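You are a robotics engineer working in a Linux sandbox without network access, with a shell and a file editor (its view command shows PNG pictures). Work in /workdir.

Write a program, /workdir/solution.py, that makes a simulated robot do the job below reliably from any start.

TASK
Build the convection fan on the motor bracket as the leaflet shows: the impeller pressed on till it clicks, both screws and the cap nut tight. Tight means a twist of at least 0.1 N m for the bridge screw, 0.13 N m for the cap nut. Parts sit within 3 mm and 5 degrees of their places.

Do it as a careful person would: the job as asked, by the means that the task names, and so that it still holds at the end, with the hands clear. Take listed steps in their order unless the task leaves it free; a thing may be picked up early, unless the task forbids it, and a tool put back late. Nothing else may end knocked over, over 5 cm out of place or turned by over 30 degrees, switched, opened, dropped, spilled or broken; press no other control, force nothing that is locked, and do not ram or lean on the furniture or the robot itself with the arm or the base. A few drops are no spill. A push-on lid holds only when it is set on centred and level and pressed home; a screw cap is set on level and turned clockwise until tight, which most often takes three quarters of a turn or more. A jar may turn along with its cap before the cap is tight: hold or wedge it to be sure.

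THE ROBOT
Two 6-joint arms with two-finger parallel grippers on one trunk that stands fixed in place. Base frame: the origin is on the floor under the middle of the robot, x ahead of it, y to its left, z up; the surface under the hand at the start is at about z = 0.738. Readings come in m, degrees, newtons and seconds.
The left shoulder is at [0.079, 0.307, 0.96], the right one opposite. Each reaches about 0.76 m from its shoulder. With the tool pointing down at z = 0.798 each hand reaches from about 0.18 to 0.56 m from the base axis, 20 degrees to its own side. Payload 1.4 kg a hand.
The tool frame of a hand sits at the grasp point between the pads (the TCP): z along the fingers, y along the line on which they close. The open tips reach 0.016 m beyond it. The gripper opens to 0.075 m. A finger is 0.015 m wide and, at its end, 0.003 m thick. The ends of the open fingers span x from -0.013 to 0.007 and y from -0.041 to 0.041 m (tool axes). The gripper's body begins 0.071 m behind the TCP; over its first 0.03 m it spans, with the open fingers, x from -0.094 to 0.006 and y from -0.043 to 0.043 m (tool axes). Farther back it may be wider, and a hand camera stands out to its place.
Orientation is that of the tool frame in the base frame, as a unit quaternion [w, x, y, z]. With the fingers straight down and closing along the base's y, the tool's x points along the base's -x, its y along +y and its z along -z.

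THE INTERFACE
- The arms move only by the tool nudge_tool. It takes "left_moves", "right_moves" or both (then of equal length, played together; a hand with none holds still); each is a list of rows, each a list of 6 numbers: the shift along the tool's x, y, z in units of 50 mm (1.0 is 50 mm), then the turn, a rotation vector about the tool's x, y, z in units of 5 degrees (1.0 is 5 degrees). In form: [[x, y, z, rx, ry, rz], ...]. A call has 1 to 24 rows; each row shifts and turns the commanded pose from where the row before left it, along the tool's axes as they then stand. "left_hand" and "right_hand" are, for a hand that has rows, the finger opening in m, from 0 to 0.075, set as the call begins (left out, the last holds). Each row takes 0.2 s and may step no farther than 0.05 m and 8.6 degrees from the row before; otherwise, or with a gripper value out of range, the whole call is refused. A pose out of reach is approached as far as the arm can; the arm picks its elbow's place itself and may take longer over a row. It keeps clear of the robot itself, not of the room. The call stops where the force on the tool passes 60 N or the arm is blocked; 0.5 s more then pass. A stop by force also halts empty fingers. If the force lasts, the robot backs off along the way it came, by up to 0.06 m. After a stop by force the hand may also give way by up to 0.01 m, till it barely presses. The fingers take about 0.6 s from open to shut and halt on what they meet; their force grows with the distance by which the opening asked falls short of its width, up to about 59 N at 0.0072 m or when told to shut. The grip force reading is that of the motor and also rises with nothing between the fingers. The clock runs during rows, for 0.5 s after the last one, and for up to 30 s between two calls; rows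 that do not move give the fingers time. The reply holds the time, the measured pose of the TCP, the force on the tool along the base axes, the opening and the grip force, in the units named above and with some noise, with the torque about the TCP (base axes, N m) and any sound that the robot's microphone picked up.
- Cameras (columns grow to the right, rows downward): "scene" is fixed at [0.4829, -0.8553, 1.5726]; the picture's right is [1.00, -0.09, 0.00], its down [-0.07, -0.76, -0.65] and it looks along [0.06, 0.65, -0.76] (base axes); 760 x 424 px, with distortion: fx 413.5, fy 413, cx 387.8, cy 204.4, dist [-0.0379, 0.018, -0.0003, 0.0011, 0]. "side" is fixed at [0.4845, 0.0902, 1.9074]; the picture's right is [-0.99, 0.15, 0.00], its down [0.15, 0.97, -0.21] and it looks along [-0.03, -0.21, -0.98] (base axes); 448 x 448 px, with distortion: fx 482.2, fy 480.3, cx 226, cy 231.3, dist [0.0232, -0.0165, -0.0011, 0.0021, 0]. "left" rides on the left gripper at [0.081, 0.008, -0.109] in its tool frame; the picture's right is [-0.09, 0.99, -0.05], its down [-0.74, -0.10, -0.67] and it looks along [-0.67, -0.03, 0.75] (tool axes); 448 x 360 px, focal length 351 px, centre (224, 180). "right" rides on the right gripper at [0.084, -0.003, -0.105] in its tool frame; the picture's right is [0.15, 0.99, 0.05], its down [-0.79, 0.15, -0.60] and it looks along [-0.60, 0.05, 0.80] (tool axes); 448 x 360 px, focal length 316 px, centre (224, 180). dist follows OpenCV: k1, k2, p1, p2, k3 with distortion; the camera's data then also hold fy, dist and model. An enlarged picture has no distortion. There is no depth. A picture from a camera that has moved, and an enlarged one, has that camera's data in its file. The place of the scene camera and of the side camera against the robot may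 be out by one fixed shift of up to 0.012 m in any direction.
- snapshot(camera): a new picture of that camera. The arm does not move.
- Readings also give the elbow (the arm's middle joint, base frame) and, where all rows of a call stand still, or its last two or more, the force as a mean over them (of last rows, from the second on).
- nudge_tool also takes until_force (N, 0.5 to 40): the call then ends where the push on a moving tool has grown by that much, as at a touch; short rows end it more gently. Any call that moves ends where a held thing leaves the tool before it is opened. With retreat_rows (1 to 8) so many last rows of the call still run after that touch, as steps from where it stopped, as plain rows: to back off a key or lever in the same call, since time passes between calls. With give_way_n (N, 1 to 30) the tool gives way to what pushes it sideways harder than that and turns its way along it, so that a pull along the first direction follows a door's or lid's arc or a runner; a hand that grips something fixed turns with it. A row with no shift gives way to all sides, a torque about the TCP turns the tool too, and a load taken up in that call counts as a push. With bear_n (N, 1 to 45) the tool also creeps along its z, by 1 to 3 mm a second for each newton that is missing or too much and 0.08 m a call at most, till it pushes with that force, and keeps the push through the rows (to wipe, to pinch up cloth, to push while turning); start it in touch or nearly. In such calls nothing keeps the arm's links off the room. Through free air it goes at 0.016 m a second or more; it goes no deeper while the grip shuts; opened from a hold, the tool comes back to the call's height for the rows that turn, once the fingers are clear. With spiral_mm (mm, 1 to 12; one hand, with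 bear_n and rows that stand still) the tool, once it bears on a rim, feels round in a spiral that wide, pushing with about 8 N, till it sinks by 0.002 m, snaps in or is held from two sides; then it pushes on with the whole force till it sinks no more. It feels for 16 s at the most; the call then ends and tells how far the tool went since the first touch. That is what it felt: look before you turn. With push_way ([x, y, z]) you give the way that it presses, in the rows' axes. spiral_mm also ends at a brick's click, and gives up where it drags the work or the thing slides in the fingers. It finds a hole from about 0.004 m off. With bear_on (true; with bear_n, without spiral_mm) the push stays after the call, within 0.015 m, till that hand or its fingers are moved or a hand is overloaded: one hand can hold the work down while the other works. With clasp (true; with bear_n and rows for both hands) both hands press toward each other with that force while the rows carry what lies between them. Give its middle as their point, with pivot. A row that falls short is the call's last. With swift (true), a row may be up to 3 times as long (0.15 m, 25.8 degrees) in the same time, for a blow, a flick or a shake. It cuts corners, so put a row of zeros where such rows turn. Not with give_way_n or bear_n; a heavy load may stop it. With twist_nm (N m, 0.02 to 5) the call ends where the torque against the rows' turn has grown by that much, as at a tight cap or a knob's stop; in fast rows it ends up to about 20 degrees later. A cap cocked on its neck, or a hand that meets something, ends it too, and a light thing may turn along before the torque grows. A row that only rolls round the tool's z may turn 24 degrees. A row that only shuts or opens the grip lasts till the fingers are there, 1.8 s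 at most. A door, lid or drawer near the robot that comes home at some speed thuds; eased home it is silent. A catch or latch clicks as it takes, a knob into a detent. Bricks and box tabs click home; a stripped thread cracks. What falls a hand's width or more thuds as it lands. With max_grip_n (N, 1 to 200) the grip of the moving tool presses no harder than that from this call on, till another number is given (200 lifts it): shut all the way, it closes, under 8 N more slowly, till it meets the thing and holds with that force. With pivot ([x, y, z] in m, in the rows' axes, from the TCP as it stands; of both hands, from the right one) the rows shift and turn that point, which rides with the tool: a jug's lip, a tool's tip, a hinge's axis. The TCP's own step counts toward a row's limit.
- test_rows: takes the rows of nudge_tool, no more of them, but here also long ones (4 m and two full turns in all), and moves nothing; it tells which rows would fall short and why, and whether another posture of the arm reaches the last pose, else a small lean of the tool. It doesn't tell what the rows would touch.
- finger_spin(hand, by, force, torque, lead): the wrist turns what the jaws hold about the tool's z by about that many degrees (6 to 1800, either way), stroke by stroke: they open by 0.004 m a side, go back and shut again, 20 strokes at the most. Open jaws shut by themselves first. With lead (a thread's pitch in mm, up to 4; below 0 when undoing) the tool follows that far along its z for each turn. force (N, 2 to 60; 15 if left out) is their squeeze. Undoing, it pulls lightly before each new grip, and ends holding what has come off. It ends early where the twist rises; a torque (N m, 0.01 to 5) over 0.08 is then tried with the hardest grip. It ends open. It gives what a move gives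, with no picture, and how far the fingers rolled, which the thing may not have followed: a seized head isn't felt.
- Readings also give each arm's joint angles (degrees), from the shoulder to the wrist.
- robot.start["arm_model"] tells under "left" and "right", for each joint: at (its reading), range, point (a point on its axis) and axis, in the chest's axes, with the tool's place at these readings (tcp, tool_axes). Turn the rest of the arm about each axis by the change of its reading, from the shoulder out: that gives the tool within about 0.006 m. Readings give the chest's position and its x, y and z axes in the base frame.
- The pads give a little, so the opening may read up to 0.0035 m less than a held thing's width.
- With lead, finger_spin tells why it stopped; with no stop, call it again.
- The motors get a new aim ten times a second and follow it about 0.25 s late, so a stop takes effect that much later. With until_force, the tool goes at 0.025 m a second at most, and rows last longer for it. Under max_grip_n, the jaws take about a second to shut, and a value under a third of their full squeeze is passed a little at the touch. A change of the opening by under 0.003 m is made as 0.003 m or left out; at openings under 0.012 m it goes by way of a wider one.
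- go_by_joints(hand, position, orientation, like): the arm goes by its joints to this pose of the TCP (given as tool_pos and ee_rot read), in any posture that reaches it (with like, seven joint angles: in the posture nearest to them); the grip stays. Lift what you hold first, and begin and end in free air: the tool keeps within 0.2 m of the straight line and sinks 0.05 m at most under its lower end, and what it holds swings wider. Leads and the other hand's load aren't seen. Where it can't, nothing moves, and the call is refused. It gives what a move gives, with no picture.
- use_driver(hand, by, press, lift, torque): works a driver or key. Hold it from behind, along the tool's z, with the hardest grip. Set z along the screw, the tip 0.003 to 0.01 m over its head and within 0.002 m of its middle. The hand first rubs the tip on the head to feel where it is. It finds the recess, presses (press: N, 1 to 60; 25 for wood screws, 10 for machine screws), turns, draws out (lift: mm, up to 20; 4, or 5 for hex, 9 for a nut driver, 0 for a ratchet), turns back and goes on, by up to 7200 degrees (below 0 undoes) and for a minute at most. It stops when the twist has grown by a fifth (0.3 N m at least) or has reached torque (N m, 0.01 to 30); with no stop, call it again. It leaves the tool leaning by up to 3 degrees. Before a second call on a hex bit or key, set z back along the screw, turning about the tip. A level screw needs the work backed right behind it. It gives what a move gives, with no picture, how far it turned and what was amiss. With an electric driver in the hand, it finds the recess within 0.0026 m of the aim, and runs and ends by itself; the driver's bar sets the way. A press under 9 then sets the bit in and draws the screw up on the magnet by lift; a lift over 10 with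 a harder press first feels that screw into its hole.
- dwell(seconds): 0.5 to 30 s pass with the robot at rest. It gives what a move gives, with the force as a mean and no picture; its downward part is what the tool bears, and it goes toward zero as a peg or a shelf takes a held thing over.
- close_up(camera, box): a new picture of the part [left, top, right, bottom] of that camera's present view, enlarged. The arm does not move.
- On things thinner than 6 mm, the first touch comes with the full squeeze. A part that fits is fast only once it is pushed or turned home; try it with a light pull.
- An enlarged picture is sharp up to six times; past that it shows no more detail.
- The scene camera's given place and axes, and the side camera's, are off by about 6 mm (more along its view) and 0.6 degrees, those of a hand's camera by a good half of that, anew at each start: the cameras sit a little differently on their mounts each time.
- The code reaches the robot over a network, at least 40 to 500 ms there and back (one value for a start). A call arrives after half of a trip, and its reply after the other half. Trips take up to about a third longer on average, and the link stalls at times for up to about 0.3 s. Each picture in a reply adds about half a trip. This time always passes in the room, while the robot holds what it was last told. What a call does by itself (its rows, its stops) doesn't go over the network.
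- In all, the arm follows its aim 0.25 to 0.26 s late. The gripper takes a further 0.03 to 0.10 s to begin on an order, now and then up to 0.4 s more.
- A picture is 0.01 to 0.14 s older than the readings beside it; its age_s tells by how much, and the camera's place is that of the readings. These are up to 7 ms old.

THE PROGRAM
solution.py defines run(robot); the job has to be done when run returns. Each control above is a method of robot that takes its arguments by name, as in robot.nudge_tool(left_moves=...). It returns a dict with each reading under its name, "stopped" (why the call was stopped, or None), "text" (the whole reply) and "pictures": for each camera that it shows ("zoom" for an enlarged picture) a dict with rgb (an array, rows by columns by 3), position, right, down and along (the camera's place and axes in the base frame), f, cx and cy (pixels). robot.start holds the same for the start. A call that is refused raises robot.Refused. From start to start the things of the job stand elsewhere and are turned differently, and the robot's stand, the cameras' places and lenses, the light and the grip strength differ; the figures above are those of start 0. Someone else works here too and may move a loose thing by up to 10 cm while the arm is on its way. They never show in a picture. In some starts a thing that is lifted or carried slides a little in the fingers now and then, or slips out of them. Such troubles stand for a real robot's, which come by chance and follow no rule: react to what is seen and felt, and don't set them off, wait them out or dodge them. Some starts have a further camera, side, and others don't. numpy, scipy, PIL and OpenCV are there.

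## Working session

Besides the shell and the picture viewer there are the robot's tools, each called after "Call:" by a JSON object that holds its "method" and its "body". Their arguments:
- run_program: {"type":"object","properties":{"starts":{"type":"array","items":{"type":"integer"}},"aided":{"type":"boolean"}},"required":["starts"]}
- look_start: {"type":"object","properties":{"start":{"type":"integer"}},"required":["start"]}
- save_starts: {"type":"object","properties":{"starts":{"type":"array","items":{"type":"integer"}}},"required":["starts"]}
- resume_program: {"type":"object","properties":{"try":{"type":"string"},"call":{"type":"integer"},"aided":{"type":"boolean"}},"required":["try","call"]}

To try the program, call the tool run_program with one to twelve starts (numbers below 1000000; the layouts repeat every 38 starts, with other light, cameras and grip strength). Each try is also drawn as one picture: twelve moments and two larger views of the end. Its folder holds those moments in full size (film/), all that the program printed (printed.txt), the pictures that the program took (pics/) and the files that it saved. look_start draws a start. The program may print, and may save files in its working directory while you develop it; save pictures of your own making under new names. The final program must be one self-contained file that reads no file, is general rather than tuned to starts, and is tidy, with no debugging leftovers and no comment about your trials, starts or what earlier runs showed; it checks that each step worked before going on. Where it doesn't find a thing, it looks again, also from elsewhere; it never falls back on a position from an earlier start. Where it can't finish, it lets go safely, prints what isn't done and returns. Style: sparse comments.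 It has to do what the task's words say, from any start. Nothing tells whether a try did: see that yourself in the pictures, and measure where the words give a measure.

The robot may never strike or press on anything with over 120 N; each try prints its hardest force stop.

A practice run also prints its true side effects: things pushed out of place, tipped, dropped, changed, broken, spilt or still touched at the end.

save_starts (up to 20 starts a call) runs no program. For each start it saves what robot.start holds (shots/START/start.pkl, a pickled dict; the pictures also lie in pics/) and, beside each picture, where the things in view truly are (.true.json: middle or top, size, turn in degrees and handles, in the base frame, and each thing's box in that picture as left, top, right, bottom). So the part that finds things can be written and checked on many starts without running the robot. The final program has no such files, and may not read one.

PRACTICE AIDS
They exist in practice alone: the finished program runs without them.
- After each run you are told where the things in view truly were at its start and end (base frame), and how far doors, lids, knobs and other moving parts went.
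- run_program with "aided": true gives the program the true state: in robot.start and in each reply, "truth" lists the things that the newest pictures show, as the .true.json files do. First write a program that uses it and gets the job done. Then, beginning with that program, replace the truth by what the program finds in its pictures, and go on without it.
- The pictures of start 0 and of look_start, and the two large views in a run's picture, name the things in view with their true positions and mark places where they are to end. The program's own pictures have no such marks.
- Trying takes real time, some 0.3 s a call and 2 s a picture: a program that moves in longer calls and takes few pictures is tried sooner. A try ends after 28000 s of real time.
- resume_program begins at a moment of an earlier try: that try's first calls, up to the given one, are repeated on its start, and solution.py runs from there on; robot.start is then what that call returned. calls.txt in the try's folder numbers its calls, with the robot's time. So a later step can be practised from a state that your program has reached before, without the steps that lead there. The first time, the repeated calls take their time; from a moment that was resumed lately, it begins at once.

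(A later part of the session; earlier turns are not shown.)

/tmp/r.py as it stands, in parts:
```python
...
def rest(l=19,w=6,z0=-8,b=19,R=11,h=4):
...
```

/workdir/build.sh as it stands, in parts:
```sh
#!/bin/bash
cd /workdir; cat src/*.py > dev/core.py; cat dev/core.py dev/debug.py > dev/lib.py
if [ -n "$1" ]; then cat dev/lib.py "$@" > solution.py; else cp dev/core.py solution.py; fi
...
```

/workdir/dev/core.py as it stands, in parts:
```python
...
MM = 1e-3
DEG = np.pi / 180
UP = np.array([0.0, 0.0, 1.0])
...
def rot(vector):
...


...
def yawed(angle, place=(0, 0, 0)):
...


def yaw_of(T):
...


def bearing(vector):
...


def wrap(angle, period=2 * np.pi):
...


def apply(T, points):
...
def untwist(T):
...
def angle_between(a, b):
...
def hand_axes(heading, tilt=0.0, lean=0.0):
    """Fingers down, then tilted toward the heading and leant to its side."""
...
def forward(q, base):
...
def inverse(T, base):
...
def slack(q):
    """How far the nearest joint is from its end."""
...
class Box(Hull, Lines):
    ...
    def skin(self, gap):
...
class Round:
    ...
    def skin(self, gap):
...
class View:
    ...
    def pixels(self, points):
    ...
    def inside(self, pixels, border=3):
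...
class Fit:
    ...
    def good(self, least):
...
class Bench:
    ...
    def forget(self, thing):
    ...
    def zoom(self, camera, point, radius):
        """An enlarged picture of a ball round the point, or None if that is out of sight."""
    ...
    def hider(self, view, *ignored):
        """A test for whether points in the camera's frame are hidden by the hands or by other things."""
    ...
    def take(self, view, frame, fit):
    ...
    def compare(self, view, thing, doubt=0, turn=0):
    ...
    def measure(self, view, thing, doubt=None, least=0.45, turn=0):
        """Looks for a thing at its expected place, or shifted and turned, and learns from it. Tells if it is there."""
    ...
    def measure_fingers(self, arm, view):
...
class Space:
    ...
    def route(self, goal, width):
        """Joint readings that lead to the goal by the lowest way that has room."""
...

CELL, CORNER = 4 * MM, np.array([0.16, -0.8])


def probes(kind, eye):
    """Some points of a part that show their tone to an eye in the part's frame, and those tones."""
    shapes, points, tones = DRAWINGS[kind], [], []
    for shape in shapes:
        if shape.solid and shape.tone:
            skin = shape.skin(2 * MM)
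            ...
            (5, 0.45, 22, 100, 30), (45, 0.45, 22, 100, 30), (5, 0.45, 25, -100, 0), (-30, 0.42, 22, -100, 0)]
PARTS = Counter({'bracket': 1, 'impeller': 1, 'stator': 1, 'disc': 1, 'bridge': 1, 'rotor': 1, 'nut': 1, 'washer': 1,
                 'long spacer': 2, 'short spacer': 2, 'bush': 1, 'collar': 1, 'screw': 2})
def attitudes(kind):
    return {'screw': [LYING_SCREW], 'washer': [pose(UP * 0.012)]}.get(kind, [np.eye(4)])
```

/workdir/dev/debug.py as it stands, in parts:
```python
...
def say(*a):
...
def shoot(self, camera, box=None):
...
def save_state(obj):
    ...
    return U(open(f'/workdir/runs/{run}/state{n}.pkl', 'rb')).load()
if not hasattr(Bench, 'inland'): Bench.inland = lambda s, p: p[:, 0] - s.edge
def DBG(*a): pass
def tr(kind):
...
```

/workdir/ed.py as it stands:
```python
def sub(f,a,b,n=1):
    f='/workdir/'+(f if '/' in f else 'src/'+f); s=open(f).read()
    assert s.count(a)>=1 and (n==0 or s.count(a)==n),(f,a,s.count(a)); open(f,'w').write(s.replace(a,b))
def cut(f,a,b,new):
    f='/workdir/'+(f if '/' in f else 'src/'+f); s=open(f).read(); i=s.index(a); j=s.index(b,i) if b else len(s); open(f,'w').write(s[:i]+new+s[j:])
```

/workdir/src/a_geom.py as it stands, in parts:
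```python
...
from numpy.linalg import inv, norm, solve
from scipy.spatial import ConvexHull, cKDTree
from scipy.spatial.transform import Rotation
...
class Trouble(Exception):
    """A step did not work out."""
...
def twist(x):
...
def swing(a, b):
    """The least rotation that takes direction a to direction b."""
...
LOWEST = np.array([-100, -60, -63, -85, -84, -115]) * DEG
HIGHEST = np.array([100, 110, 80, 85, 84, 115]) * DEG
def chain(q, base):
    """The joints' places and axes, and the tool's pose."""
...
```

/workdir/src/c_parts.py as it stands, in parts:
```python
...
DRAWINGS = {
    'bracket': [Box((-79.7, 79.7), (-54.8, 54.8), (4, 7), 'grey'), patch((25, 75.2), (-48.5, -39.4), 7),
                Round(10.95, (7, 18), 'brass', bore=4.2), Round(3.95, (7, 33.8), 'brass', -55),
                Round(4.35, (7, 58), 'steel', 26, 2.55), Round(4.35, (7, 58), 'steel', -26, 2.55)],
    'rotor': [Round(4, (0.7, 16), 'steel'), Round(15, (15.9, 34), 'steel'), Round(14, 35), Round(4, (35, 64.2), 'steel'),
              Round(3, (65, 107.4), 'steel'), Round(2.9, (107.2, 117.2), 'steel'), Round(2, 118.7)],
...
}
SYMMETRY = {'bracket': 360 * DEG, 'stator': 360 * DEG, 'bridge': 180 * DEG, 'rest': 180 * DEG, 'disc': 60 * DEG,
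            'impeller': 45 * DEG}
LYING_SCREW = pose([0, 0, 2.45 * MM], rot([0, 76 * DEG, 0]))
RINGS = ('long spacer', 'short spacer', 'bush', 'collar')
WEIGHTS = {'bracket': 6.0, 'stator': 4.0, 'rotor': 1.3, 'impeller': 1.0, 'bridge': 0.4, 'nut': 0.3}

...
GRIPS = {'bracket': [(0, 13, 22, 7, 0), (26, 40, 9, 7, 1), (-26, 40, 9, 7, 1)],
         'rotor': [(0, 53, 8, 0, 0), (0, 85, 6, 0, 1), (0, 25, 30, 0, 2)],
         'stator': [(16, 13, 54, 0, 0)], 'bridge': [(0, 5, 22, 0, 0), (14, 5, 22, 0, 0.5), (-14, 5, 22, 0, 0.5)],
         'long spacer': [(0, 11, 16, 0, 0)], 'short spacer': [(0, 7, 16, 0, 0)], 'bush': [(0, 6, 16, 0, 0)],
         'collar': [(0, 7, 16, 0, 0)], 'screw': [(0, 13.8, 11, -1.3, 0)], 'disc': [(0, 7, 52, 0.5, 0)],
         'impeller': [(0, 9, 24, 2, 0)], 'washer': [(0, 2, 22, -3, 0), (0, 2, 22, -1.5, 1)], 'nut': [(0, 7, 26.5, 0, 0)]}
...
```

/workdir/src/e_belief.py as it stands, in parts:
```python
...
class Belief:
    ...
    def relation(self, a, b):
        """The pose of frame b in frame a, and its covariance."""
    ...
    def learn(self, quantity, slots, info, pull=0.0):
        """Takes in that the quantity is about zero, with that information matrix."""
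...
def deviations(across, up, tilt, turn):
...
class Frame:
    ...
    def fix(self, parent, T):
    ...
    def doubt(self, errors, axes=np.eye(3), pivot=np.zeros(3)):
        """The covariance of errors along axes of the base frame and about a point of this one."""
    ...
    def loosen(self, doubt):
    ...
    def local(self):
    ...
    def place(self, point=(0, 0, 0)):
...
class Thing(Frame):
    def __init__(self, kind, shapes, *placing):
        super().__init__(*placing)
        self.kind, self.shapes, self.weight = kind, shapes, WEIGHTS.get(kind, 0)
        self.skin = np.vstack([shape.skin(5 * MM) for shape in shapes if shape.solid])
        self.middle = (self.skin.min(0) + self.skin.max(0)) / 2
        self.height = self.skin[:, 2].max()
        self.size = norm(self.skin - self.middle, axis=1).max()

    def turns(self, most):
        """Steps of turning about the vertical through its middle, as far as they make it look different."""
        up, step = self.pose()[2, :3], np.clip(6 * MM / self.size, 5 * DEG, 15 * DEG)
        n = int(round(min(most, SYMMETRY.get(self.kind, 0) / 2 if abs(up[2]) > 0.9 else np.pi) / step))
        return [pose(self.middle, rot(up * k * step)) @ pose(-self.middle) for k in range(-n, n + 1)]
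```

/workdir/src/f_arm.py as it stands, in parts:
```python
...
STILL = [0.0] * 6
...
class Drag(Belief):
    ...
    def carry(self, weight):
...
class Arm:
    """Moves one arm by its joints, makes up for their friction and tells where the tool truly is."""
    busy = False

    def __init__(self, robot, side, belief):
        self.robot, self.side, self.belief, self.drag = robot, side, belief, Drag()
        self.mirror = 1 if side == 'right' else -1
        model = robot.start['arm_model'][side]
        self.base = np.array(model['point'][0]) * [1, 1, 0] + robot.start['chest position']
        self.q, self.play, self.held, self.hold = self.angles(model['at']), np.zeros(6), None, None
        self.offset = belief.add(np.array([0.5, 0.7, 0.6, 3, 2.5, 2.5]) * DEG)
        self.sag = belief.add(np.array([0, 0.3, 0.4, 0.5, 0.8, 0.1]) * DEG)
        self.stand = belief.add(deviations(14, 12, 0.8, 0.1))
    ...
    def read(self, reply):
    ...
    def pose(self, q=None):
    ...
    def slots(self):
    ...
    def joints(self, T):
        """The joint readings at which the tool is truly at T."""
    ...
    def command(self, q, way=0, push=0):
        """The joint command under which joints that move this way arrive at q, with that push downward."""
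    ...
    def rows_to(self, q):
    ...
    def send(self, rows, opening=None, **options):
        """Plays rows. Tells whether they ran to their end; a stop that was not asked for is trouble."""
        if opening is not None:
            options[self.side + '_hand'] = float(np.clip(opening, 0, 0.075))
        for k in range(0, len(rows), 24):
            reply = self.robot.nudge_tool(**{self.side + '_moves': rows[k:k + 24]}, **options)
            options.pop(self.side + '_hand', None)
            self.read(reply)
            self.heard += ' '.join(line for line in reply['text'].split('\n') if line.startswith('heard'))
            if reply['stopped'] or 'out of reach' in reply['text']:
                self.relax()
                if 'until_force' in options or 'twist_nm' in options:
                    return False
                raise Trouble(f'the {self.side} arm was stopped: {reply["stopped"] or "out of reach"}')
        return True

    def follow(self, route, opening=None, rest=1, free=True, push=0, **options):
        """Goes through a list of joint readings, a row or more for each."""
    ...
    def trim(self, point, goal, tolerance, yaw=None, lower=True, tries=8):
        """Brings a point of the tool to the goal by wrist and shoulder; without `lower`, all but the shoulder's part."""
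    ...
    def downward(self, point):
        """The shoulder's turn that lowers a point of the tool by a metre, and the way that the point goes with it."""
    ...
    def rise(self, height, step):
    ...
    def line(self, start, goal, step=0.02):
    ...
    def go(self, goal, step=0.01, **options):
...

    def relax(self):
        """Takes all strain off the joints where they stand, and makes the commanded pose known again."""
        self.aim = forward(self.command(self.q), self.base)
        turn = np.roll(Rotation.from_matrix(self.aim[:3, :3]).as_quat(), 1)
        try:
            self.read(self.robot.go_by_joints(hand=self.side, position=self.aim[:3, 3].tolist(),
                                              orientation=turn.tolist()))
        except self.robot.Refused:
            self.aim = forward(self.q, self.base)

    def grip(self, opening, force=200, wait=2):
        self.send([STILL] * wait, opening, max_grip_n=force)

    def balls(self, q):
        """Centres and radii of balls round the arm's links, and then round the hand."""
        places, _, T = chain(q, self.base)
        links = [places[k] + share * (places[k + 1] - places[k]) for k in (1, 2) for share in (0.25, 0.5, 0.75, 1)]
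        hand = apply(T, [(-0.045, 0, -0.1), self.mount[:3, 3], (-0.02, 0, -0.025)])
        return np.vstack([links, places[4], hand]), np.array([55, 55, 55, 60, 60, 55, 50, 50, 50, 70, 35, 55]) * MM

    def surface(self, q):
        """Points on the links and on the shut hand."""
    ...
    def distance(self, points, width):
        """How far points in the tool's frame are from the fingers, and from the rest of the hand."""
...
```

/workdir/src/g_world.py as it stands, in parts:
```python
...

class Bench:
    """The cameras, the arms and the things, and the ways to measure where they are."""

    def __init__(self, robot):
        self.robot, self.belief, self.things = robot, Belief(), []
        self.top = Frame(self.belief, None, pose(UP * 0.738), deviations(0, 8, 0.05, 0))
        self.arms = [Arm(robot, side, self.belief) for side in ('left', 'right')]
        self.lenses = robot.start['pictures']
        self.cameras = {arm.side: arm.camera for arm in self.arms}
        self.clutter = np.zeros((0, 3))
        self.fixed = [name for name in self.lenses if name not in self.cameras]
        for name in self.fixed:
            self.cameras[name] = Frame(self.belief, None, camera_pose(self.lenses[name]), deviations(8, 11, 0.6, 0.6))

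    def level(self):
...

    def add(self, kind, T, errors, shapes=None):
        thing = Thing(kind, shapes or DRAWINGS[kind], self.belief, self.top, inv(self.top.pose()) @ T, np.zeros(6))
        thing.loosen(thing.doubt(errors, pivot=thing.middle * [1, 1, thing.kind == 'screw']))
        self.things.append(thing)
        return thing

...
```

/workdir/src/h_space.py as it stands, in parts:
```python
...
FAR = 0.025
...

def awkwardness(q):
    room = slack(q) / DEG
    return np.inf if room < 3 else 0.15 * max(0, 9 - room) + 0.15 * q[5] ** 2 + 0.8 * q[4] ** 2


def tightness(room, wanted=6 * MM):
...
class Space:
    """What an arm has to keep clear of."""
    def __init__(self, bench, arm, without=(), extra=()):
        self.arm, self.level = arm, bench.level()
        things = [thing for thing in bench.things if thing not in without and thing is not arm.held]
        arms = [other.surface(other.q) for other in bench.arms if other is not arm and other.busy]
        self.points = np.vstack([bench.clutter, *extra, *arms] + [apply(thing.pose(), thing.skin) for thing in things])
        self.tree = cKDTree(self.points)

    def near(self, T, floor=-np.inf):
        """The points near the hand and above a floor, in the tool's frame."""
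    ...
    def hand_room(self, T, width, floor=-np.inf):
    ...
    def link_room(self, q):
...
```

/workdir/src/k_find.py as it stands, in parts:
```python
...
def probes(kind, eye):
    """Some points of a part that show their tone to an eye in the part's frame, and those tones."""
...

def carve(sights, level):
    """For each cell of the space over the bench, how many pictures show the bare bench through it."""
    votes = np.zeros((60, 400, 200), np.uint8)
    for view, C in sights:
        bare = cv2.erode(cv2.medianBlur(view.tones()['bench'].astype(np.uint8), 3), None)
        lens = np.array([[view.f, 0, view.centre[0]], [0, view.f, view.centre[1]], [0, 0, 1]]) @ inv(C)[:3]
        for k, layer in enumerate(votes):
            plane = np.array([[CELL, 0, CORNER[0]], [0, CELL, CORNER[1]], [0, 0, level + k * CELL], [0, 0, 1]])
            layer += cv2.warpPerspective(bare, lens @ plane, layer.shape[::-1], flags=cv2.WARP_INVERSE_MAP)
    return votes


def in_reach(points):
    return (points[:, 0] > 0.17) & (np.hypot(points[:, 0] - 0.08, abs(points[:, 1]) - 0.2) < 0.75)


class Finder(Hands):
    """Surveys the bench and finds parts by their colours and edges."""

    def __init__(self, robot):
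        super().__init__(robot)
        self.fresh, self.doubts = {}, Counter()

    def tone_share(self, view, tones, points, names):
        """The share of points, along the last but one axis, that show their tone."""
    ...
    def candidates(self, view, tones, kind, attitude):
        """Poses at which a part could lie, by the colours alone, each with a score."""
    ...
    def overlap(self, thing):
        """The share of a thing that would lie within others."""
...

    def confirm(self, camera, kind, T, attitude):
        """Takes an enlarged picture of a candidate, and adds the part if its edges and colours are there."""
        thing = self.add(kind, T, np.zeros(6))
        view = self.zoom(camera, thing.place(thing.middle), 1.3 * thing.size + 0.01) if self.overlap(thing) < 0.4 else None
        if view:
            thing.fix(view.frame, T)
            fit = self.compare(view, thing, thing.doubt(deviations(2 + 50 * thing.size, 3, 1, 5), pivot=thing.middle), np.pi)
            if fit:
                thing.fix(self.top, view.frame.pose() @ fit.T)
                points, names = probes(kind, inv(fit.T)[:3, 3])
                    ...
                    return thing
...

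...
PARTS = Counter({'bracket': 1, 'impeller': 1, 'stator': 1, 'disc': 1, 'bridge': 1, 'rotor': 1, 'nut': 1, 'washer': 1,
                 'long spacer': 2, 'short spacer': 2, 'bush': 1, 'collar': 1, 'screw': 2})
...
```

```bash
cd /workdir && cp -r src /tmp/src_old && python3 - <<'E'
from ed import *
# ---- arm
sub('f_arm.py','''    busy = False

''','''    busy, parked, partner = False, False, None

''')
sub('f_arm.py','''                self.relax()
                if 'until_force' in options or 'twist_nm' in options:
                    return False
''','''                self.relax()
                self.partner.aim_at(self.partner.aim)  # a stop resets the other arm's command as well
                if 'torque' in (reply['stopped'] or ''):
                    return False
''')
cut('f_arm.py','    def relax(self):','    def balls(','''    def aim_at(self, T):
        """Commands a pose outright, so that the errors of many rows do not add up."""
        turn = np.roll(Rotation.from_matrix(T[:3, :3]).as_quat(), 1)
        try:
            self.read(self.robot.go_by_joints(hand=self.side, position=T[:3, 3].tolist(), orientation=turn.tolist()))
            self.aim = T
        except self.robot.Refused as refusal:
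            say('REFUSED', refusal)
            self.read(self.robot.nudge_tool(**{self.side + '_moves': self.rows_to(inverse(T, self.base))}))

    def relax(self):
        """Takes all strain off the joints where they stand."""
        self.aim_at(forward(self.command(self.q), self.base))

    def grip(self, opening, wait=2):
        self.send(self.rows_to(self.command(self.q)) + [STILL] * wait, opening)

''')
sub('f_arm.py','''                self.relax()
                self.partner.aim_at(self.partner.aim)  # a stop resets the other arm's command as well
''','''                self.resume()
''')
sub('f_arm.py','''    def grip(self''','''    def resume(self):
        """A stop sets the commands of both arms to where they are, and so lets them sag."""
        other, wanted = self.partner, self.partner.aim
        self.aim, other.aim = forward(self.q, self.base), forward(other.q, other.base)
        self.relax()
        other.aim_at(wanted)

    def grip(self''')
# ---- world
sub('g_world.py','''        self.lenses =''','''        self.arms[1].partner, self.arms[0].partner = self.arms
        self.lenses =''')
sub('g_world.py','''        self.clutter = np.zeros((0, 3))
''','''        self.clutter = np.array(list(itertools.product(np.arange(0.5, 0.8, 0.01), np.arange(-0.7, 0.7, 0.01), [0.98])))
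        self.shore, self.failed = None, []
''')
sub('g_world.py','''class Bench:''','''CELL, CORNER = 4 * MM, np.array([0.16, -0.8])


def cells(points):
    return ((points[..., :2] - CORNER) / CELL).round().clip(0, [199, 399]).astype(np.int32)


class Bench:''')
sub('g_world.py','''    def add(self, kind, T, errors, shapes=None):
        thing = Thing(kind, shapes or DRAWINGS[kind], self''','''    def inland(self, points):
        """How far points are from the edge of the bench."""
        x, y = np.moveaxis(cells(points), -1, 0)
        return self.shore[y, x]

    def add(self, kind, T, errors):
        thing = Thing(kind, self''')
sub('e_belief.py','''    def __init__(self, kind, shapes, *placing):
        super().__init__(*placing)
        self.kind, self.shapes, self.weight = kind, shapes, WEIGHTS.get(kind, 0)
        self.skin = np.vstack([shape.skin(5 * MM) for shape in shapes if shape.solid])
''','''    def __init__(self, kind, *placing):
        super().__init__(*placing)
        self.kind, self.shapes, self.skin, self.weight = kind, DRAWINGS[kind], SKINS[kind], WEIGHTS.get(kind, 0)
''')
sub('e_belief.py','''    def turns(self''','''    def points(self):
        return apply(self.pose(), self.skin)

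    def turns(self''')
sub('c_parts.py','''SYMMETRY =''','''SKINS = {kind: np.vstack([shape.skin(5 * MM) for shape in shapes if shape.solid]) for kind, shapes in DRAWINGS.items()}
SYMMETRY =''')
sub('h_space.py','apply(thing.pose(), thing.skin)','thing.points()')
sub('h_space.py','''        arms = [other.surface(other.q) for other in bench.arms if other is not arm and other.busy]
''','''        arms = [arm.partner.surface(arm.partner.q)] if arm.partner.busy else []
''')
E
cat > src/i_plan.py <<'E'

# ---------------------------------------------------------------- planning

PAD, TIP = UP * 10.5 * MM, UP * 16.3 * MM
TIP_EDGES = np.array([(-5.1, 0, 16.3), (6, 0, 16.3)]) * MM
TILTS = np.array([-32, -25, -18, -9, 0, 8, 16, 24, 32, 39, 45, 50, 56]) * DEG
TURNS = np.arange(24) * 15 * DEG
RELEASE = 7 * MM
HOPELESS = 14.0


def upright(T):
    return T[2, 2] > 0.9


def closing_ways(kind, T):
    """The bearings along which the jaws can close on a part."""
    if kind in ('stator', 'bridge'):
        return bearing(T[:3, 1]) + TURNS[::12] if abs(T[2, 1]) < 0.3 else []
    if abs(T[2, 2]) < 0.9:
        return bearing(T[:3, 2]) + TURNS[6::12]
    return yaw_of(T) + (TURNS[::4] if kind == 'disc' else TURNS)


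class Hold:
    """One way for an arm to take a thing that stands at T."""

    def __init__(self, space, thing, T, style, way, tilt):
        x, z, width, floor, cost = self.style = style
        self.space, self.arm, self.thing, self.tilt, self.width = space, space.arm, thing, tilt, width * MM
        self.spot = np.array([x, 0, z]) * MM
        pad = apply(T, self.spot)
        depth = 5.8 * MM * (np.cos(tilt) + abs(np.sin(tilt)))
        bottom = T[2, 3] + (floor * MM if upright(T) else (thing.skin @ T[2, :3]).min() - 1.3 * MM)
        pad[2] = max(pad[2], bottom + 2.5 * MM + depth)
        self.floor = pad[2] - depth - 0.8 * MM
        self.tool = pose(pad, hand_axes(way - np.pi / 2, tilt)) @ pose(-PAD)
        self.grip = inv(T) @ self.tool
        self.key = (self.arm.side, style, tilt, np.sign(self.grip[1, 1]) * (SYMMETRY.get(thing.kind, 0) > 3),
                    *self.grip[2, :3].round(1), round(wrap(way - yaw_of(T)), 2) * (thing.kind == 'bracket'))
        self.cost = cost + 0.5 * (tilt / (45 * DEG)) ** 2
        self.checked, self.room, self.opening, self.back = False, 0, None, None

    def check(self):
        """Adds what reach and room cost, and settles the opening and the way in."""
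        if not self.checked:
            self.checked = True
            q = self.arm.joints(self.tool)
            self.cost += awkwardness(q)
            if self.cost < np.inf:
                self.room = min(self.clearance(), self.space.link_room(q))
                self.cost += tightness(self.room)
        return self.cost

    def clearance(self):
        own = apply(inv(self.grip), self.thing.skin)
        wide = own[(abs(own[:, 1]) > self.width / 2 + 0.7 * MM) & (apply(self.tool, own)[:, 2] > self.floor)]
        room = min(self.space.hand_room(self.tool, self.width, self.floor), self.arm.distance(own, 0)[1].min() + 2 * MM)
        if room < MM:
            return room
        points = np.vstack([wide, self.space.near(self.tool, self.floor)])
        gaps = np.array([2.5, 4, 6, 9]) * MM
        rooms = np.minimum.accumulate([self.arm.distance(points, self.width + 2 * gap)[0].min(initial=FAR) for gap in gaps])
        best = np.minimum(rooms, gaps).argmax()
        self.opening = self.width + 2 * gaps[best]
        ways = []
        for back in (-self.tool[:3, 2], (UP - self.tool[:3, 2]) / 2, UP):
            if slack(self.arm.joints(pose(back * 0.045) @ self.tool)) > DEG:
                ways.append((min(self.space.hand_room(pose(back * d) @ self.tool, self.opening, self.floor)
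                                 for d in (0.008, 0.018, 0.03, 0.045)), back))
                if ways[-1][0] > min(rooms[best], 6 * MM):
                    break
        way_room, self.back = max(ways, key=lambda way: way[0], default=(0, None))
        return min(room, rooms[best], gaps[best] + MM, way_room)


class Target:
    """Poses at any of which a thing is to end, coming down from `rise` above; it may be let go `short` of them."""

    def __init__(self, poses, rise=0.03, easy_tilt=np.pi, short=0.0):
        self.poses, self.rise, self.easy_tilt, self.short, self.costs = poses, rise, easy_tilt, short, {}

    def best(self, space, grip, width, leeway=0.0):
        """The cost, the pose and the height of release that suit a thing held in this way."""
        tilt = (angle_between((self.poses[0] @ grip)[:3, 2], -UP) / self.easy_tilt) ** 2
        best, options = (np.inf, None, 0), []
        for T in self.poses if tilt < HOPELESS else []:
            cost = awkwardness(space.arm.joints(pose(UP * self.rise) @ T @ grip), leeway)
            if cost < np.inf:
                options.append(((cost + awkwardness(space.arm.joints(T @ grip), leeway)) / 2 + tilt, T))
        for cost, T in sorted(options, key=lambda option: option[0]):
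            room = space.link_room(space.arm.joints(T @ grip))
            heights = [*np.arange(self.rise, self.short, -0.015), *np.linspace(self.short, 0, int(self.short / 0.003) + 1)]
            for height in heights:
                tool = pose(UP * height) @ T @ grip
                if cost + tightness(room + leeway * MM, 4 * MM) >= best[0]:
                    break
                floor = apply(tool, TIP_EDGES)[:, 2].min() + MM
                room = min(room, space.hand_room(tool, width, floor), space.hand_room(tool, width + RELEASE, floor))
                total = cost + tightness(room + leeway * MM, 4 * MM) + 100 * height
                if height <= self.short and total < best[0]:
                    best = total, T, height
        return best

    def cost(self, hold):
        if hold.key not in self.costs:
            self.costs[hold.key] = self.best(hold.space, hold.grip, hold.width)[0]
        return self.costs[hold.key]


class Plan:
    """Works out how to take one thing to a target."""

    def __init__(self, bench, thing, target, without=(), extra=()):
        self.bench, self.thing, self.target = bench, thing, target
        self.spaces = {arm: Space(bench, arm, (thing, *without), extra) for arm in bench.arms}

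    def holds(self, T):
        holds = []
        for arm, space in self.spaces.items():
            reach = norm((T[:3, 3] - arm.base)[:2])
            for way, tilt in itertools.product(closing_ways(self.thing.kind, T), TILTS):
                roll = wrap(way - np.pi / 2 - bearing(T[:3, 3] - arm.base))
                if abs(roll) < 125 * DEG and reach < 0.57 + 0.3 * np.sin(tilt) * np.cos(roll) - 0.04 * np.cos(roll):
                    for style in GRIPS[self.thing.kind]:
                        hold = Hold(space, self.thing, T, style, way, tilt)
                        hold.cost += 0.1 * roll ** 2 + 2 * sum(
                            norm(untwist(inv(tool) @ hold.tool) / deviations(20, 20, 25, 25)) < 1 for tool in self.bench.failed)
                        holds.append(hold)
        return holds

    def direct(self, T, limit=np.inf):
        """The cheapest hold that takes the thing from T to the target, with its cost."""
        best = None
        onward = [(hold, self.target.cost(hold)) for hold in self.holds(T) if hold.cost < limit]
        for hold, cost in sorted(onward, key=lambda pair: pair[0].cost + pair[1]):
            if hold.cost + cost + 0.15 >= limit:
                break
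            if hold.check() + cost < limit:
                best, limit = hold, hold.cost + cost
        return (limit, best) if best else (np.inf, None)

    def some_holds(self):
        """A few good and unlike holds for the thing as it stands."""
        chosen = []
        for hold in sorted(self.holds(self.thing.pose()), key=Hold.check):
            like = [other for other in chosen if other.arm is hold.arm]
            if hold.cost < np.inf and len(like) < 6 and all(
                    norm(untwist(inv(other.tool) @ hold.tool)[3:]) > (22 if upright(self.thing.pose()) else 12) * DEG
                    for other in like):
                chosen.append(hold)
        return chosen

    def resting(self):
        """The attitudes in which the thing may be laid down."""
        T, kind = self.thing.pose(), self.thing.kind
        if kind in LYING and (kind == 'screw' or abs(T[2, 2]) < 0.7):
            return [np.eye(4)] * (kind in RINGS) + [LYING[kind]]
        return [np.eye(4)]

    def spots(self, later, builder):
        """Free places on the bench, the handiest first, each with a cost."""
        grid = np.array(list(itertools.product(np.arange(0.24, 0.68, 0.01), np.arange(-0.6, 0.6, 0.01))))
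        radius = norm((self.thing.skin - self.thing.middle) @ self.resting()[-1][:2, :3].T, axis=1).max()
        room = cKDTree(np.vstack([plan.spaces[builder].points[:, :2] for plan in (self, later)])).query(grid)[0] - radius
        edge = self.bench.inland(grid) - radius
        cost = (15 * np.maximum(abs(norm(grid - builder.base[:2], axis=1) - 0.37) - 0.06, 0)
                + 50 * np.maximum(0.04 - room, 0) + 30 * np.maximum(0.04 - edge, 0)
                + norm(grid - self.thing.place()[:2], axis=1))
        cost[(room < 0.008) | (edge < 0.003)] = np.inf
        while cost.min() < np.inf:
            k = cost.argmin()
            yield cost[k], np.append(grid[k], self.bench.level())
            cost[norm(grid - grid[k], axis=1) < 0.035] = np.inf

    def halfway(self, holds, later, builder, limit=np.inf):
        """The cheapest hold and resting pose from which a later plan gets the thing on, with the whole cost."""
        best, tried = (limit, None, None), 0
        for spot_cost, spot in itertools.islice(self.spots(later, builder), 200 if holds else 0):
            if tried >= (8 if best[0] < HOPELESS else 25) or spot_cost + holds[0].cost > best[0]:
                break
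            reached = False
            for attitude in self.resting():
                centred = pose(-apply(attitude, self.thing.middle) * [1, 1, 0]) @ attitude
                poses = [yawed(turn, spot) @ centred for turn in TURNS]
                alike = SYMMETRY.get(self.thing.kind, 0) < 3 and upright(attitude)
                for group in [poses] if alike else [[T] for T in poses[::2]]:
                    down = Target(group)
                    cost, hold = min(((hold.cost + down.cost(hold) + spot_cost, hold) for hold in holds),
                                     key=lambda pair: pair[0])
                    reached |= cost < np.inf
                    T = down.best(hold.space, hold.grip, hold.width)[1] if cost < best[0] else None
                    if T is not None:
                        cost += min(later.direct(T, best[0] - cost)[0], HOPELESS + 3 * spot_cost)
                        if cost < best[0]:
                            best = cost, hold, T
            tried += reached
        return best

E
python3 - <<'E'
from ed import *
sub('h_space.py','''def awkwardness(q):
    room = slack(q) / DEG
''','''def awkwardness(q, leeway=0.0):
    room = slack(q) / DEG + leeway
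''')
sub('c_parts.py','''LYING_SCREW = pose([0, 0, 2.45 * MM], rot([0, 76 * DEG, 0]))
RINGS = ('long spacer', 'short spacer', 'bush', 'collar')
''','''PARTS = Counter({'bracket': 1, 'impeller': 1, 'stator': 1, 'disc': 1, 'bridge': 1, 'rotor': 1, 'nut': 1, 'washer': 1,
                 'long spacer': 2, 'short spacer': 2, 'bush': 1, 'collar': 1, 'screw': 2})
RINGS = ('long spacer', 'short spacer', 'bush', 'collar')
LYING = {kind: pose(UP * z * MM, rot([0, tilt * DEG, 0]))
         for kind, z, tilt in [('screw', 2.45, 76), ('rotor', 15, 90), ('nut', 13.2, 90), *((ring, 8, 90) for ring in RINGS)]}
''')
sub('dev/debug.py','LYING_SCREW',"LYING['screw']")
sub('dev/debug.py',"if not hasattr(Bench, 'inland'): Bench.inland = lambda s, p: p[:, 0] - s.edge\n",'')
E
sed -n 1,400p runs/034_start15/log.txt | grep -v -E "  fit|  trim" | cut -c1-220 | tail -32
```

```text
#622 cw [ -0.09  -1.18 119.31] q6 87.42317488100274 [1.5, 1.5, -0.1] 0.03 [-0.7, 1.1, 1.3] [([347, -109, 867], 107.0, 0)] [([347, -109, 804], 31.0, 0)] [([347, -109, 766], 177.0, 0)]
#623 open [  0.91  -0.72 118.62] q6 88.01122991553474 [-1.0, 1.0, 0.2] -0.01 [-0.5, 0.5, 0.8] [([347, -109, 867], 106.0, 0)] [([347, -109, 804], 32.0, 0)] [([347, -109, 766], 177.0, 0)]
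#627 cw [ -0.83  -0.81 119.61] q6 88.0670022576378 [2.4, 1.0, 0.5] 0.03 [-0.5, 1.3, 1.1] [([347, -109, 866], -84.0, 0)] [([347, -109, 804], 31.0, 0)] [([347, -109, 766], 177.0, 0)]
#628 open [ -0.48  -1.17 119.22] q6 88.60569954936099 [-0.4, 0.5, -1.8] 0.02 [-1.9, 1.7, 1.6] [([347, -109, 866], -85.0, 0)] [([347, -109, 804], 31.0, 0)] [([347, -109, 766], 177.0, 0)]
#632 cw [  0.23  -0.19 119.85] q6 87.52626180779995 [1.1, 1.1, 0.2] 0.02 [-1.0, 0.8, 0.0] [([346, -109, 866], 86.0, 0)] [([347, -109, 804], 30.0, 0)] [([347, -109, 766], 177.0, 0)]
#633 open [  0.76  -0.33 119.35] q6 88.01742323205995 [-1.0, 0.5, -0.2] -0.01 [-1.1, 0.8, 0.7] [([347, -109, 866], 84.0, 0)] [([347, -109, 804], 30.0, 0)] [([347, -109, 766], 177.0, 0)]
#637 cw [ -1.19   0.28 119.92] q6 87.24484524320934 [1.5, 2.2, -0.2] 0.03 [-1.4, 1.6, 1.3] [([347, -109, 865], -105.0, 0)] [([347, -109, 804], 30.0, 0)] [([347, -109, 766], 177.0, 0)]
#638 open [ -0.18   0.12 119.22] q6 87.88059767949602 [-0.4, -0.4, -0.1] 0.01 [-1.0, 1.1, -0.2] [([347, -109, 865], -106.0, 0)] [([347, -109, 804], 30.0, 0)] [([347, -109, 766], 177.0, 0)]
#642 cw [ -1.24   0.2  119.62] q6 87.17571097248383 [2.3, 0.7, 0.3] 0.03 [-1.8, 1.2, 0.5] [([347, -109, 865], 64.0, 0)] [([347, -109, 804], 30.0, 0)] [([347, -109, 766], 177.0, 0)]
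#643 open [ -0.41   0.16 119.13] q6 87.94009863820308 [-1.1, -1.0, -0.7] -0.02 [-0.5, 1.4, 1.0] [([347, -109, 865], 63.0, 0)] [([347, -109, 804], 30.0, 0)] [([347, -109, 766], 177.0, 0)]
#647 cw [ -1.19   0.33 119.23] q6 87.18763512427809 [0.8, 0.7, 0.1] 0.04 [-0.8, 1.1, 0.2] [([347, -109, 864], -127.0, 0)] [([347, -109, 804], 30.0, 0)] [([347, -109, 766], 177.0, 0)]
#648 open [ -0.75  -0.03 118.49] q6 87.62240437610073 [1.1, 0.5, 0.0] -0.02 [-1.8, 1.3, 1.0] [([347, -109, 864], -128.0, 0)] [([347, -109, 804], 30.0, 0)] [([347, -109, 766], 177.0, 0)]
#652 cw [ -1.1    0.38 119.84] q6 87.33436990081289 [1.6, 0.5, 0.1] 0.01 [-1.6, 1.3, 1.3] [([348, -109, 864], 42.0, 0)] [([347, -109, 804], 30.0, 0)] [([347, -109, 766], 177.0, 0)]
#653 open [ -0.89   0.47 119.27] q6 87.84892057867933 [0.0, 0.0, -0.7] 0.0 [-1.3, 1.4, 0.8] [([347, -109, 864], 41.0, 0)] [([347, -109, 804], 30.0, 0)] [([347, -109, 766], 177.0, 0)]
#657 cw [ -1.15   0.5  119.27] q6 87.35792081908596 [1.8, 0.1, -0.3] 0.03 [-1.6, 0.7, 0.8] [([347, -109, 863], -149.0, 0)] [([347, -109, 804], 30.0, 0)] [([347, -109, 766], 177.0, 0)]
#658 open [ -1.04   0.49 118.98] q6 87.98001887622627 [-1.1, 1.0, 0.9] -0.01 [-1.9, 1.0, 1.3] [([347, -109, 863], -150.0, 0)] [([347, -109, 804], 30.0, 0)] [([347, -109, 766], 177.0, 0)]
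#662 cw [ -0.72   0.67 119.33] q6 87.32895261639979 [2.1, 1.2, 0.8] 0.05 [-1.0, 1.4, 0.8] [([347, -109, 863], 21.0, 0)] [([347, -109, 804], 30.0, 0)] [([347, -109, 766], 177.0, 0)]
#663 open [ -0.09   0.6  119.02] q6 87.90874623836426 [0.1, -0.2, -0.5] -0.02 [-1.0, 0.1, 0.8] [([347, -109, 863], 20.0, 0)] [([347, -109, 804], 30.0, 0)] [([347, -109, 766], 177.0, 0)]
#667 cw [ -0.51   0.82 119.35] q6 87.3392147904478 [1.9, 0.6, 0.2] 0.03 [-0.7, 1.6, 0.9] [([347, -109, 862], -169.0, 0)] [([347, -109, 804], 30.0, 0)] [([347, -109, 766], 177.0, 0)]
#668 open [ -0.54   0.67 118.69] q6 88.17977617663833 [-0.2, 0.7, -0.5] -0.01 [-2.2, 1.5, 0.6] [([347, -109, 862], -171.0, 0)] [([347, -109, 804], 30.0, 0)] [([347, -109, 766], 177.0, 0)]
#672 cw [ -0.91   0.51 119.23] q6 87.45865587377263 [1.2, 0.0, -0.6] 0.04 [-1.3, 1.4, 0.6] [([347, -109, 862], 0.0, 0)] [([347, -109, 804], 30.0, 0)] [([347, -109, 766], 177.0, 0)]
#673 open [ -0.07   0.27 118.83] q6 88.10920507537703 [0.6, 0.4, 0.4] 0.0 [-1.4, 0.8, 0.1] [([347, -109, 862], -1.0, 0)] [([347, -109, 804], 30.0, 0)] [([347, -109, 766], 177.0, 0)]
#676   REPLY nudge_tool stopped in row 16 (right hand): the torque grew by the amount asked; the commanded pose is now the measured one ['stopped in row 16 (right hand): the torque grew by the amount asked; the commanded
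#677 cw [  0.47  -0.83 118.52] q6 -4.901093127064583 [-0.4, -0.3, -0.2] 0.0 [0.2, 0.8, 0.5] [([346, -109, 861], -89.0, 1)] [([347, -109, 804], 16.0, 1)] [([347, -109, 766], 177.0, 0)]
#678 open [  0.37  -0.84 118.52] q6 -4.906051512735825 [0.0, -0.7, 0.2] 0.01 [1.4, 0.7, -0.7] [([346, -109, 861], -89.0, 1)] [([347, -109, 804], 16.0, 1)] [([347, -109, 766], 177.0, 0)]
#680   REPLY nudge_tool stopped in row 6 (right hand): the torque grew by the amount asked; the commanded pose is now the measured one ['stopped in row 6 (right hand): the torque grew by the amount asked; the commanded p
#681 cw [ -0.89  -1.04 120.33] q6 -80.48018674053364 [0.7, 1.8, 2.4] -0.08 [-0.3, -0.3, 0.2] [([347, -108, 861], -93.0, 1)] [([347, -108, 804], 12.0, 1)] [([347, -109, 766], 177.0, 0)]
#682 open [  0.98   0.68 117.37] q6 -82.80970527291787 [0.7, 1.8, 0.4] 0.01 [-1.1, -0.3, -0.4] [([348, -109, 861], -91.0, 0)] [([348, -109, 804], 14.0, 0)] [([347, -109, 766], 178.0, 0)]
#685   REPLY nudge_tool stopped in row 3 (right hand): the torque grew by the amount asked; the commanded pose is now the measured one ['stopped in row 3 (right hand): the torque grew by the amount asked; the commanded p
#686 cw [  1.03  -0.6  118.99] q6 70.29928625360378 [0.2, -0.6, -0.3] 0.07 [-0.4, 0.7, 0.1] [([345, -108, 861], 116.0, 1)] [([347, -109, 804], -138.0, 1)] [([347, -109, 766], 177.0, 0)]
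#687 open [  0.7   -0.96 119.16] q6 70.4794827987548 [0.3, 0.2, 0.8] -0.03 [1.1, -0.3, 0.1] [([348, -109, 861], 116.0, 0)] [([348, -109, 804], -138.0, 0)] [([347, -109, 766], 177.0, 0)]
#690 real 706.7044377326965 cpu 9.590454118
```

```bash
cd /workdir && cat > src/j_skills.py <<'E'

# ---------------------------------------------------------------- handling

# For threaded parts: their height when tight, the height of the fingertips that turn them, and the twist.
THREADS = {'screw': (51.8 * MM, 64.8 * MM, 0.14), 'nut': (116 * MM, 119 * MM, 0.17)}


class Lost(Trouble):
    """A thing is not where it was thought to be."""

    def __init__(self, thing):
        super().__init__(f'the {thing.kind} is not where it should be')
        self.thing = thing


class Seat:
    """Where a part belongs on the bracket, and the rim of the other part at which it is threaded on."""

    def __init__(self, kind, x, z, guide, rim, top):
        self.kind, self.guide, self.part, self.done = kind, guide, None, False
        self.place, self.rim, self.top = np.array([x, 0, z]) * MM, np.array([x, 0, rim]) * MM, top * MM

    def target(self, site):
        turns = {'stator': TURNS[:1], 'bridge': TURNS[::12]}.get(self.kind, TURNS)
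        return Target([site @ yawed(turn, self.place) for turn in turns], self.top + 0.015 - self.place[2],
                      {'screw': 60, 'rotor': 32, 'nut': 12, 'impeller': 10}.get(self.kind, 25) * DEG,
                      {'screw': 3, 'nut': 0, 'impeller': 0}.get(self.kind, 12) * MM)


def leaflet():
    on_shaft = ('rotor', 118.7, 126.7)
    return [*(Seat('long spacer', x, 7, 'bracket', 58, 58) for x in (-26, 26)),
            Seat('rotor', 0, 8, 'bracket', 18, 50), Seat('stator', 0, 23, 'bracket', 58, 126.7),
            *(Seat('short spacer', x, 43, 'bracket', 58, 58) for x in (-26, 26)),
            Seat('bush', 0, 43, *on_shaft), Seat('bridge', 0, 55, *on_shaft),
            *(Seat('screw', x, 57.5, 'bridge', 9, 64) for x in (-26, 26)),
            Seat('disc', 0, 73, *on_shaft), Seat('collar', 0, 85, *on_shaft), Seat('impeller', 0, 97, *on_shaft),
            Seat('washer', 0, 112, *on_shaft), Seat('nut', 0, 121, *on_shaft)]


class Hands(Bench):
    """Takes things, carries them and sets them down."""

    def travel(self, arm, T, opening=None):
        if not arm.partner.busy:
            self.park(arm.partner)
        arm.parked = False
        self.move(arm, T, opening)

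    def move(self, arm, T, opening=None):
        goal = np.clip(arm.joints(T), LOWEST + DEG, HIGHEST - DEG)
        arm.follow(Space(self, arm).route(goal, max(arm.width, opening or 0)), opening)

    def park(self, arm):
        if not arm.parked:
            self.move(arm, pose(arm.base + [0.2, -0.22 * arm.mirror, 0.04], hand_axes(-0.8 * arm.mirror, 10 * DEG)))
            arm.parked = True

    def withdraw(self, arm, least=0.03):
        """Rises straight up until nothing stands between the fingers or in the held part."""
        low = arm.held.points() if arm.held else apply(arm.pose(), TIP_EDGES)
        points = Space(self, arm).points
        near = cKDTree(low[:, :2]).query(points[:, :2])[0] < (5 * MM if arm.held else arm.width / 2)
        height = max(least, points[near, 2].max(initial=0) + 0.015 - low[:, 2].min())
        if height > MM:
            arm.rise(min(height, 0.13), (5 if arm.held else 8) * MM)
        arm.busy = False

    def look(self, arm, thing, doubt=None, turn=0):
        """Measures a thing, and its neighbours, with the arm's camera."""
        margin = 0 if doubt is None else 2.4 * doubt[0, 0] ** 0.5
        view = self.zoom(arm.side, thing.place(thing.middle), thing.size + 0.008 + margin)
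        found = self.measure(view, thing, doubt, turn=turn)
        if found:
            self.measure_others(view, thing.place(), thing.size + 0.02, thing)
        return found

    def measure_others(self, view, point, radius, *done):
        near = [thing for thing in self.things if thing not in done and norm(thing.points() - point, axis=1).min() < radius]
        for thing in sorted(near, key=lambda thing: -thing.size):
            self.measure(view, thing, least=0.5)

    def pick(self, hold):
        arm, thing = hold.arm, hold.thing

        def aim(distance):
            return pose(hold.back * distance) @ thing.pose() @ hold.grip
        say('PICK', thing.kind, thing.place() / MM, arm.side, 'tilt', hold.tilt / DEG, 'room', hold.room / MM, 'cost', hold.cost, hold.style, 'q', arm.joints(hold.tool) / DEG)
        space, wide = Space(self, arm), min(hold.width + 0.026, 0.075)
        distance = max((0.045, 0.065, 0.09, 0.12), key=lambda d: (
            slack(arm.joints(aim(d))) > 0, min(space.hand_room(aim(d), wide), 0.012)))
        self.travel(arm, aim(distance), wide)
        if not self.look(arm, thing, thing.doubt(deviations(6, 0, 0, 6), pivot=thing.middle), np.pi):
            raise Lost(thing)
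        planned, hold = hold, Hold(Space(self, arm, [thing]), thing, thing.pose(), hold.style, bearing(aim(0)[:3, 1]), hold.tilt)
        if hold.check() > planned.cost + 1.5 or norm(untwist(inv(planned.tool) @ hold.tool) / deviations(12, 12, 12, 12)) > 1:
            raise Trouble(f'the {thing.kind} has moved')
        if space.hand_room(aim(distance), hold.opening) > 6 * MM:
            distance = min(distance, np.ptp(thing.points()[:, 2]) + 6 * MM)
        self.failed.append(hold.tool)
        arm.relax()
        arm.go(aim(distance), opening=hold.opening)
        if not self.look(arm, thing, thing.doubt(deviations(1.5, 0.5, 0, 1))):
            raise Trouble(f'the {thing.kind} cannot be made out between the fingers')
        if hold.room < 5 * MM:
            arm.trim(PAD, apply(aim(distance), PAD), max(0.25 * hold.room, 0.5 * MM), tries=4)
        start = arm.pose()
        arm.follow(arm.line(start, pose(apply(aim(0), PAD) - apply(start, PAD)) @ start, 4 * MM))
        arm.trim(PAD, apply(aim(0), PAD), 1.2 * MM, tries=3)
        say('pick miss', (arm.pose() - aim(0))[:3] @ [*PAD, 1] / MM)
        arm.grip(0, 4)
        say('width', arm.width / MM, arm.reply[arm.side + '_grasp_force'], tr(thing.kind))
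        if not -4 * MM < arm.width - hold.width < 3 * MM:
            arm.grip(hold.opening)
            raise Trouble(f'the grip on the {thing.kind} missed')
        self.failed.clear()
        self.attach(hold)
        self.withdraw(arm)

    def attach(self, hold):
        """The jaws have centred and squared the thing."""
        arm, thing = hold.arm, hold.thing
        T = inv(arm.pose()) @ thing.pose()
        spot, across = apply(T, hold.spot), np.array([0, 1.0, 0])
        width = T[:3, 1] * np.sign(T[1, 1]) if thing.kind in ('stator', 'bridge') else across - T[:3, 2] * T[1, 2]
        thing.fix(arm, arm.pose() @ pose(spot * [1, 0, 1], swing(width, across)) @ pose(-spot) @ T)
        thing.loosen(thing.doubt(np.array([1 * MM, 0.4 * MM, 0.8 * MM, 0.5 * DEG, DEG, 0.5 * DEG]), arm.pose()[:3, :3], hold.spot))
        arm.held, arm.hold = thing, hold
        arm.drag.carry(thing.weight)

    def check_held(self, arm, view):
        thing, errors = arm.held, np.array([3 * MM, 0.2 * MM, 3 * MM, 0.3 * DEG, 6 * DEG, 0.3 * DEG])
        before, slip = thing.local(), thing.doubt(errors, arm.pose()[:3, :3], arm.hold.spot)
        if thing.kind in ('disc', 'impeller', 'bracket'):
            slip += thing.doubt(deviations(0, 0, 0, 4), pivot=arm.hold.spot)
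        thing.loosen(slip / 2500)
        if not arm.holding() or not any(self.measure(view, thing, slip * k, 0.4, np.pi * (thing.kind == 'impeller')) for k in (1, 6)):
            raise Lost(thing)
        if angle_between(before[:3, 2], thing.local()[:3, 2]) > 6 * DEG or norm((before - thing.local())[:3, 3]) > 6 * MM:
            raise Trouble(f'the {thing.kind} has slid in the fingers')

    def release(self, arm):
        thing = arm.held
        thing.weight = max(arm.drag.x[arm.drag.weight][0], 0)
        arm.drag.carry(0)
        arm.send(arm.rows_to(arm.command(arm.q, push=1)) + [STILL])
        space, floor = Space(self, arm), apply(arm.pose(), TIP_EDGES)[:, 2].min() + 2 * MM
        thing.fix(self.top, thing.pose())
        arm.held, wide = None, min(arm.hold.width + 0.022, 0.075)
        arm.grip(arm.hold.width + RELEASE)
        if thing.kind != 'bracket' and min(space.hand_room(arm.pose(), wide - less, floor) for less in (0, 8 * MM)) > 5 * MM:
            arm.grip(wide, 0)
        self.withdraw(arm)

    def set_down(self, arm, T):
        thing = arm.held

        def over(height):
            return pose(UP * height) @ T @ inv(thing.local())
        say('SET DOWN', thing.kind, T[:3, 3] / MM, T[2, 2], 'q', arm.joints(over(0)) / DEG)
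        self.travel(arm, over(0.025))
        if not arm.hold.blind:
            self.check_held(arm, self.zoom(arm.side, thing.place(thing.middle), thing.size + 0.012))
        arm.relax()
        gap = max(0, self.level() - apply(over(0), TIP_EDGES)[:, 2].min())
        arm.go(over(gap + 6 * MM), 5 * MM)
        for depth in (2 * MM, 5 * MM, 8 * MM):
            arm.go(over(gap - depth), 2 * MM, free=False)
            say('lower', (thing.place() - T[:3, 3]) / MM, arm.reply[arm.side + '_contact_force'], tr(thing.kind))
            if thing.place()[2] - T[2, 3] > gap - depth + 2 * MM:
                break
        self.release(arm)
        thing.fix(self.top, pose((thing.place() - T[:3, 3]) * [1, 1, 0]) @ T)
        thing.loosen(thing.doubt(deviations(2, 0.1, 0.1, 3), pivot=thing.middle))
        if not self.look(arm, thing, thing.doubt(deviations(6, 0, 0, 6), pivot=thing.middle), np.pi):
            raise Lost(thing)


class Fitter(Hands):
    """Threads parts on to the fan, presses them home and turns them tight."""

    def __init__(self, robot):
        super().__init__(robot)
        self.mounted = {}

    def inspect(self, arm, rim, cameras=()):
        """Measures the held part and what stands round the rim that it is to meet."""
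        thing = arm.held
        middle = thing.place(thing.middle * [1, 1, min(1, 0.02 / thing.middle[2])])
        centre, radius = (middle + rim) / 2, norm(middle - rim) / 2 + min(thing.size, 0.06) + 4 * MM
        for camera in (arm.side, *cameras):
            view = self.zoom(camera, centre, radius)
            if camera == arm.side:
                self.check_held(arm, view)
            else:
                self.measure(view, thing, least=0.55)
            self.measure_others(view, rim, radius + 0.03, thing)

    def wiggle(self, arm, T, size):
        """Leans lightly downward and shakes the held part to and fro about the tool pose T."""
        q, rows = arm.joints(T), []
        down, keyed = arm.downward(PAD)[0], arm.held.kind in ('stator', 'bridge')
        for k, (a, b) in enumerate([(1, 0), (0, 1), (1, 1), (1, -1)]):
            for side in (1, -1):
                way = np.array([0, 1, 0, a * side, b * side, keyed * side * (-1) ** (k // 2)])
                shift = way * [0, 0, 0, size / 0.24, size / 0.2, size / 0.3] + down * (2 + k) * MM
                rows += arm.rows_to(arm.command(q + shift, way)) + [STILL]
        arm.send(rows + arm.rows_to(arm.command(q)))

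    def touch(self, arm, guide, spot, over):
        """Learns the held part's height by setting it down on a spot of the guide."""
        thing = arm.held
        arm.go(over(guide.place(spot), 5 * MM), 5 * MM)
        for depth in (2 * MM, 5 * MM, 8 * MM):
            arm.go(over(guide.place(spot), -depth), 2 * MM, free=False)
            say('touch', (thing.place() - guide.place(spot)) / MM, arm.reply[arm.side + '_contact_force'])
            if arm.reply[arm.side + '_contact_force'][2] > 2.2:
                self.belief.learn(lambda: (thing.place() - guide.place(spot))[2:], thing.slots() + guide.slots(),
                                  np.eye(1) / (0.3 * MM) ** 2)
                break
        arm.rise(4 * MM, 2 * MM)

    def thread(self, arm, seat, over):
        """Brings the held part over the seat's rim, and feels it on."""
        thing, guide = arm.held, self.mounted[seat.guide]

        def rim():
            return guide.place(seat.rim)

        def depth():
            return (rim() - thing.place())[2]
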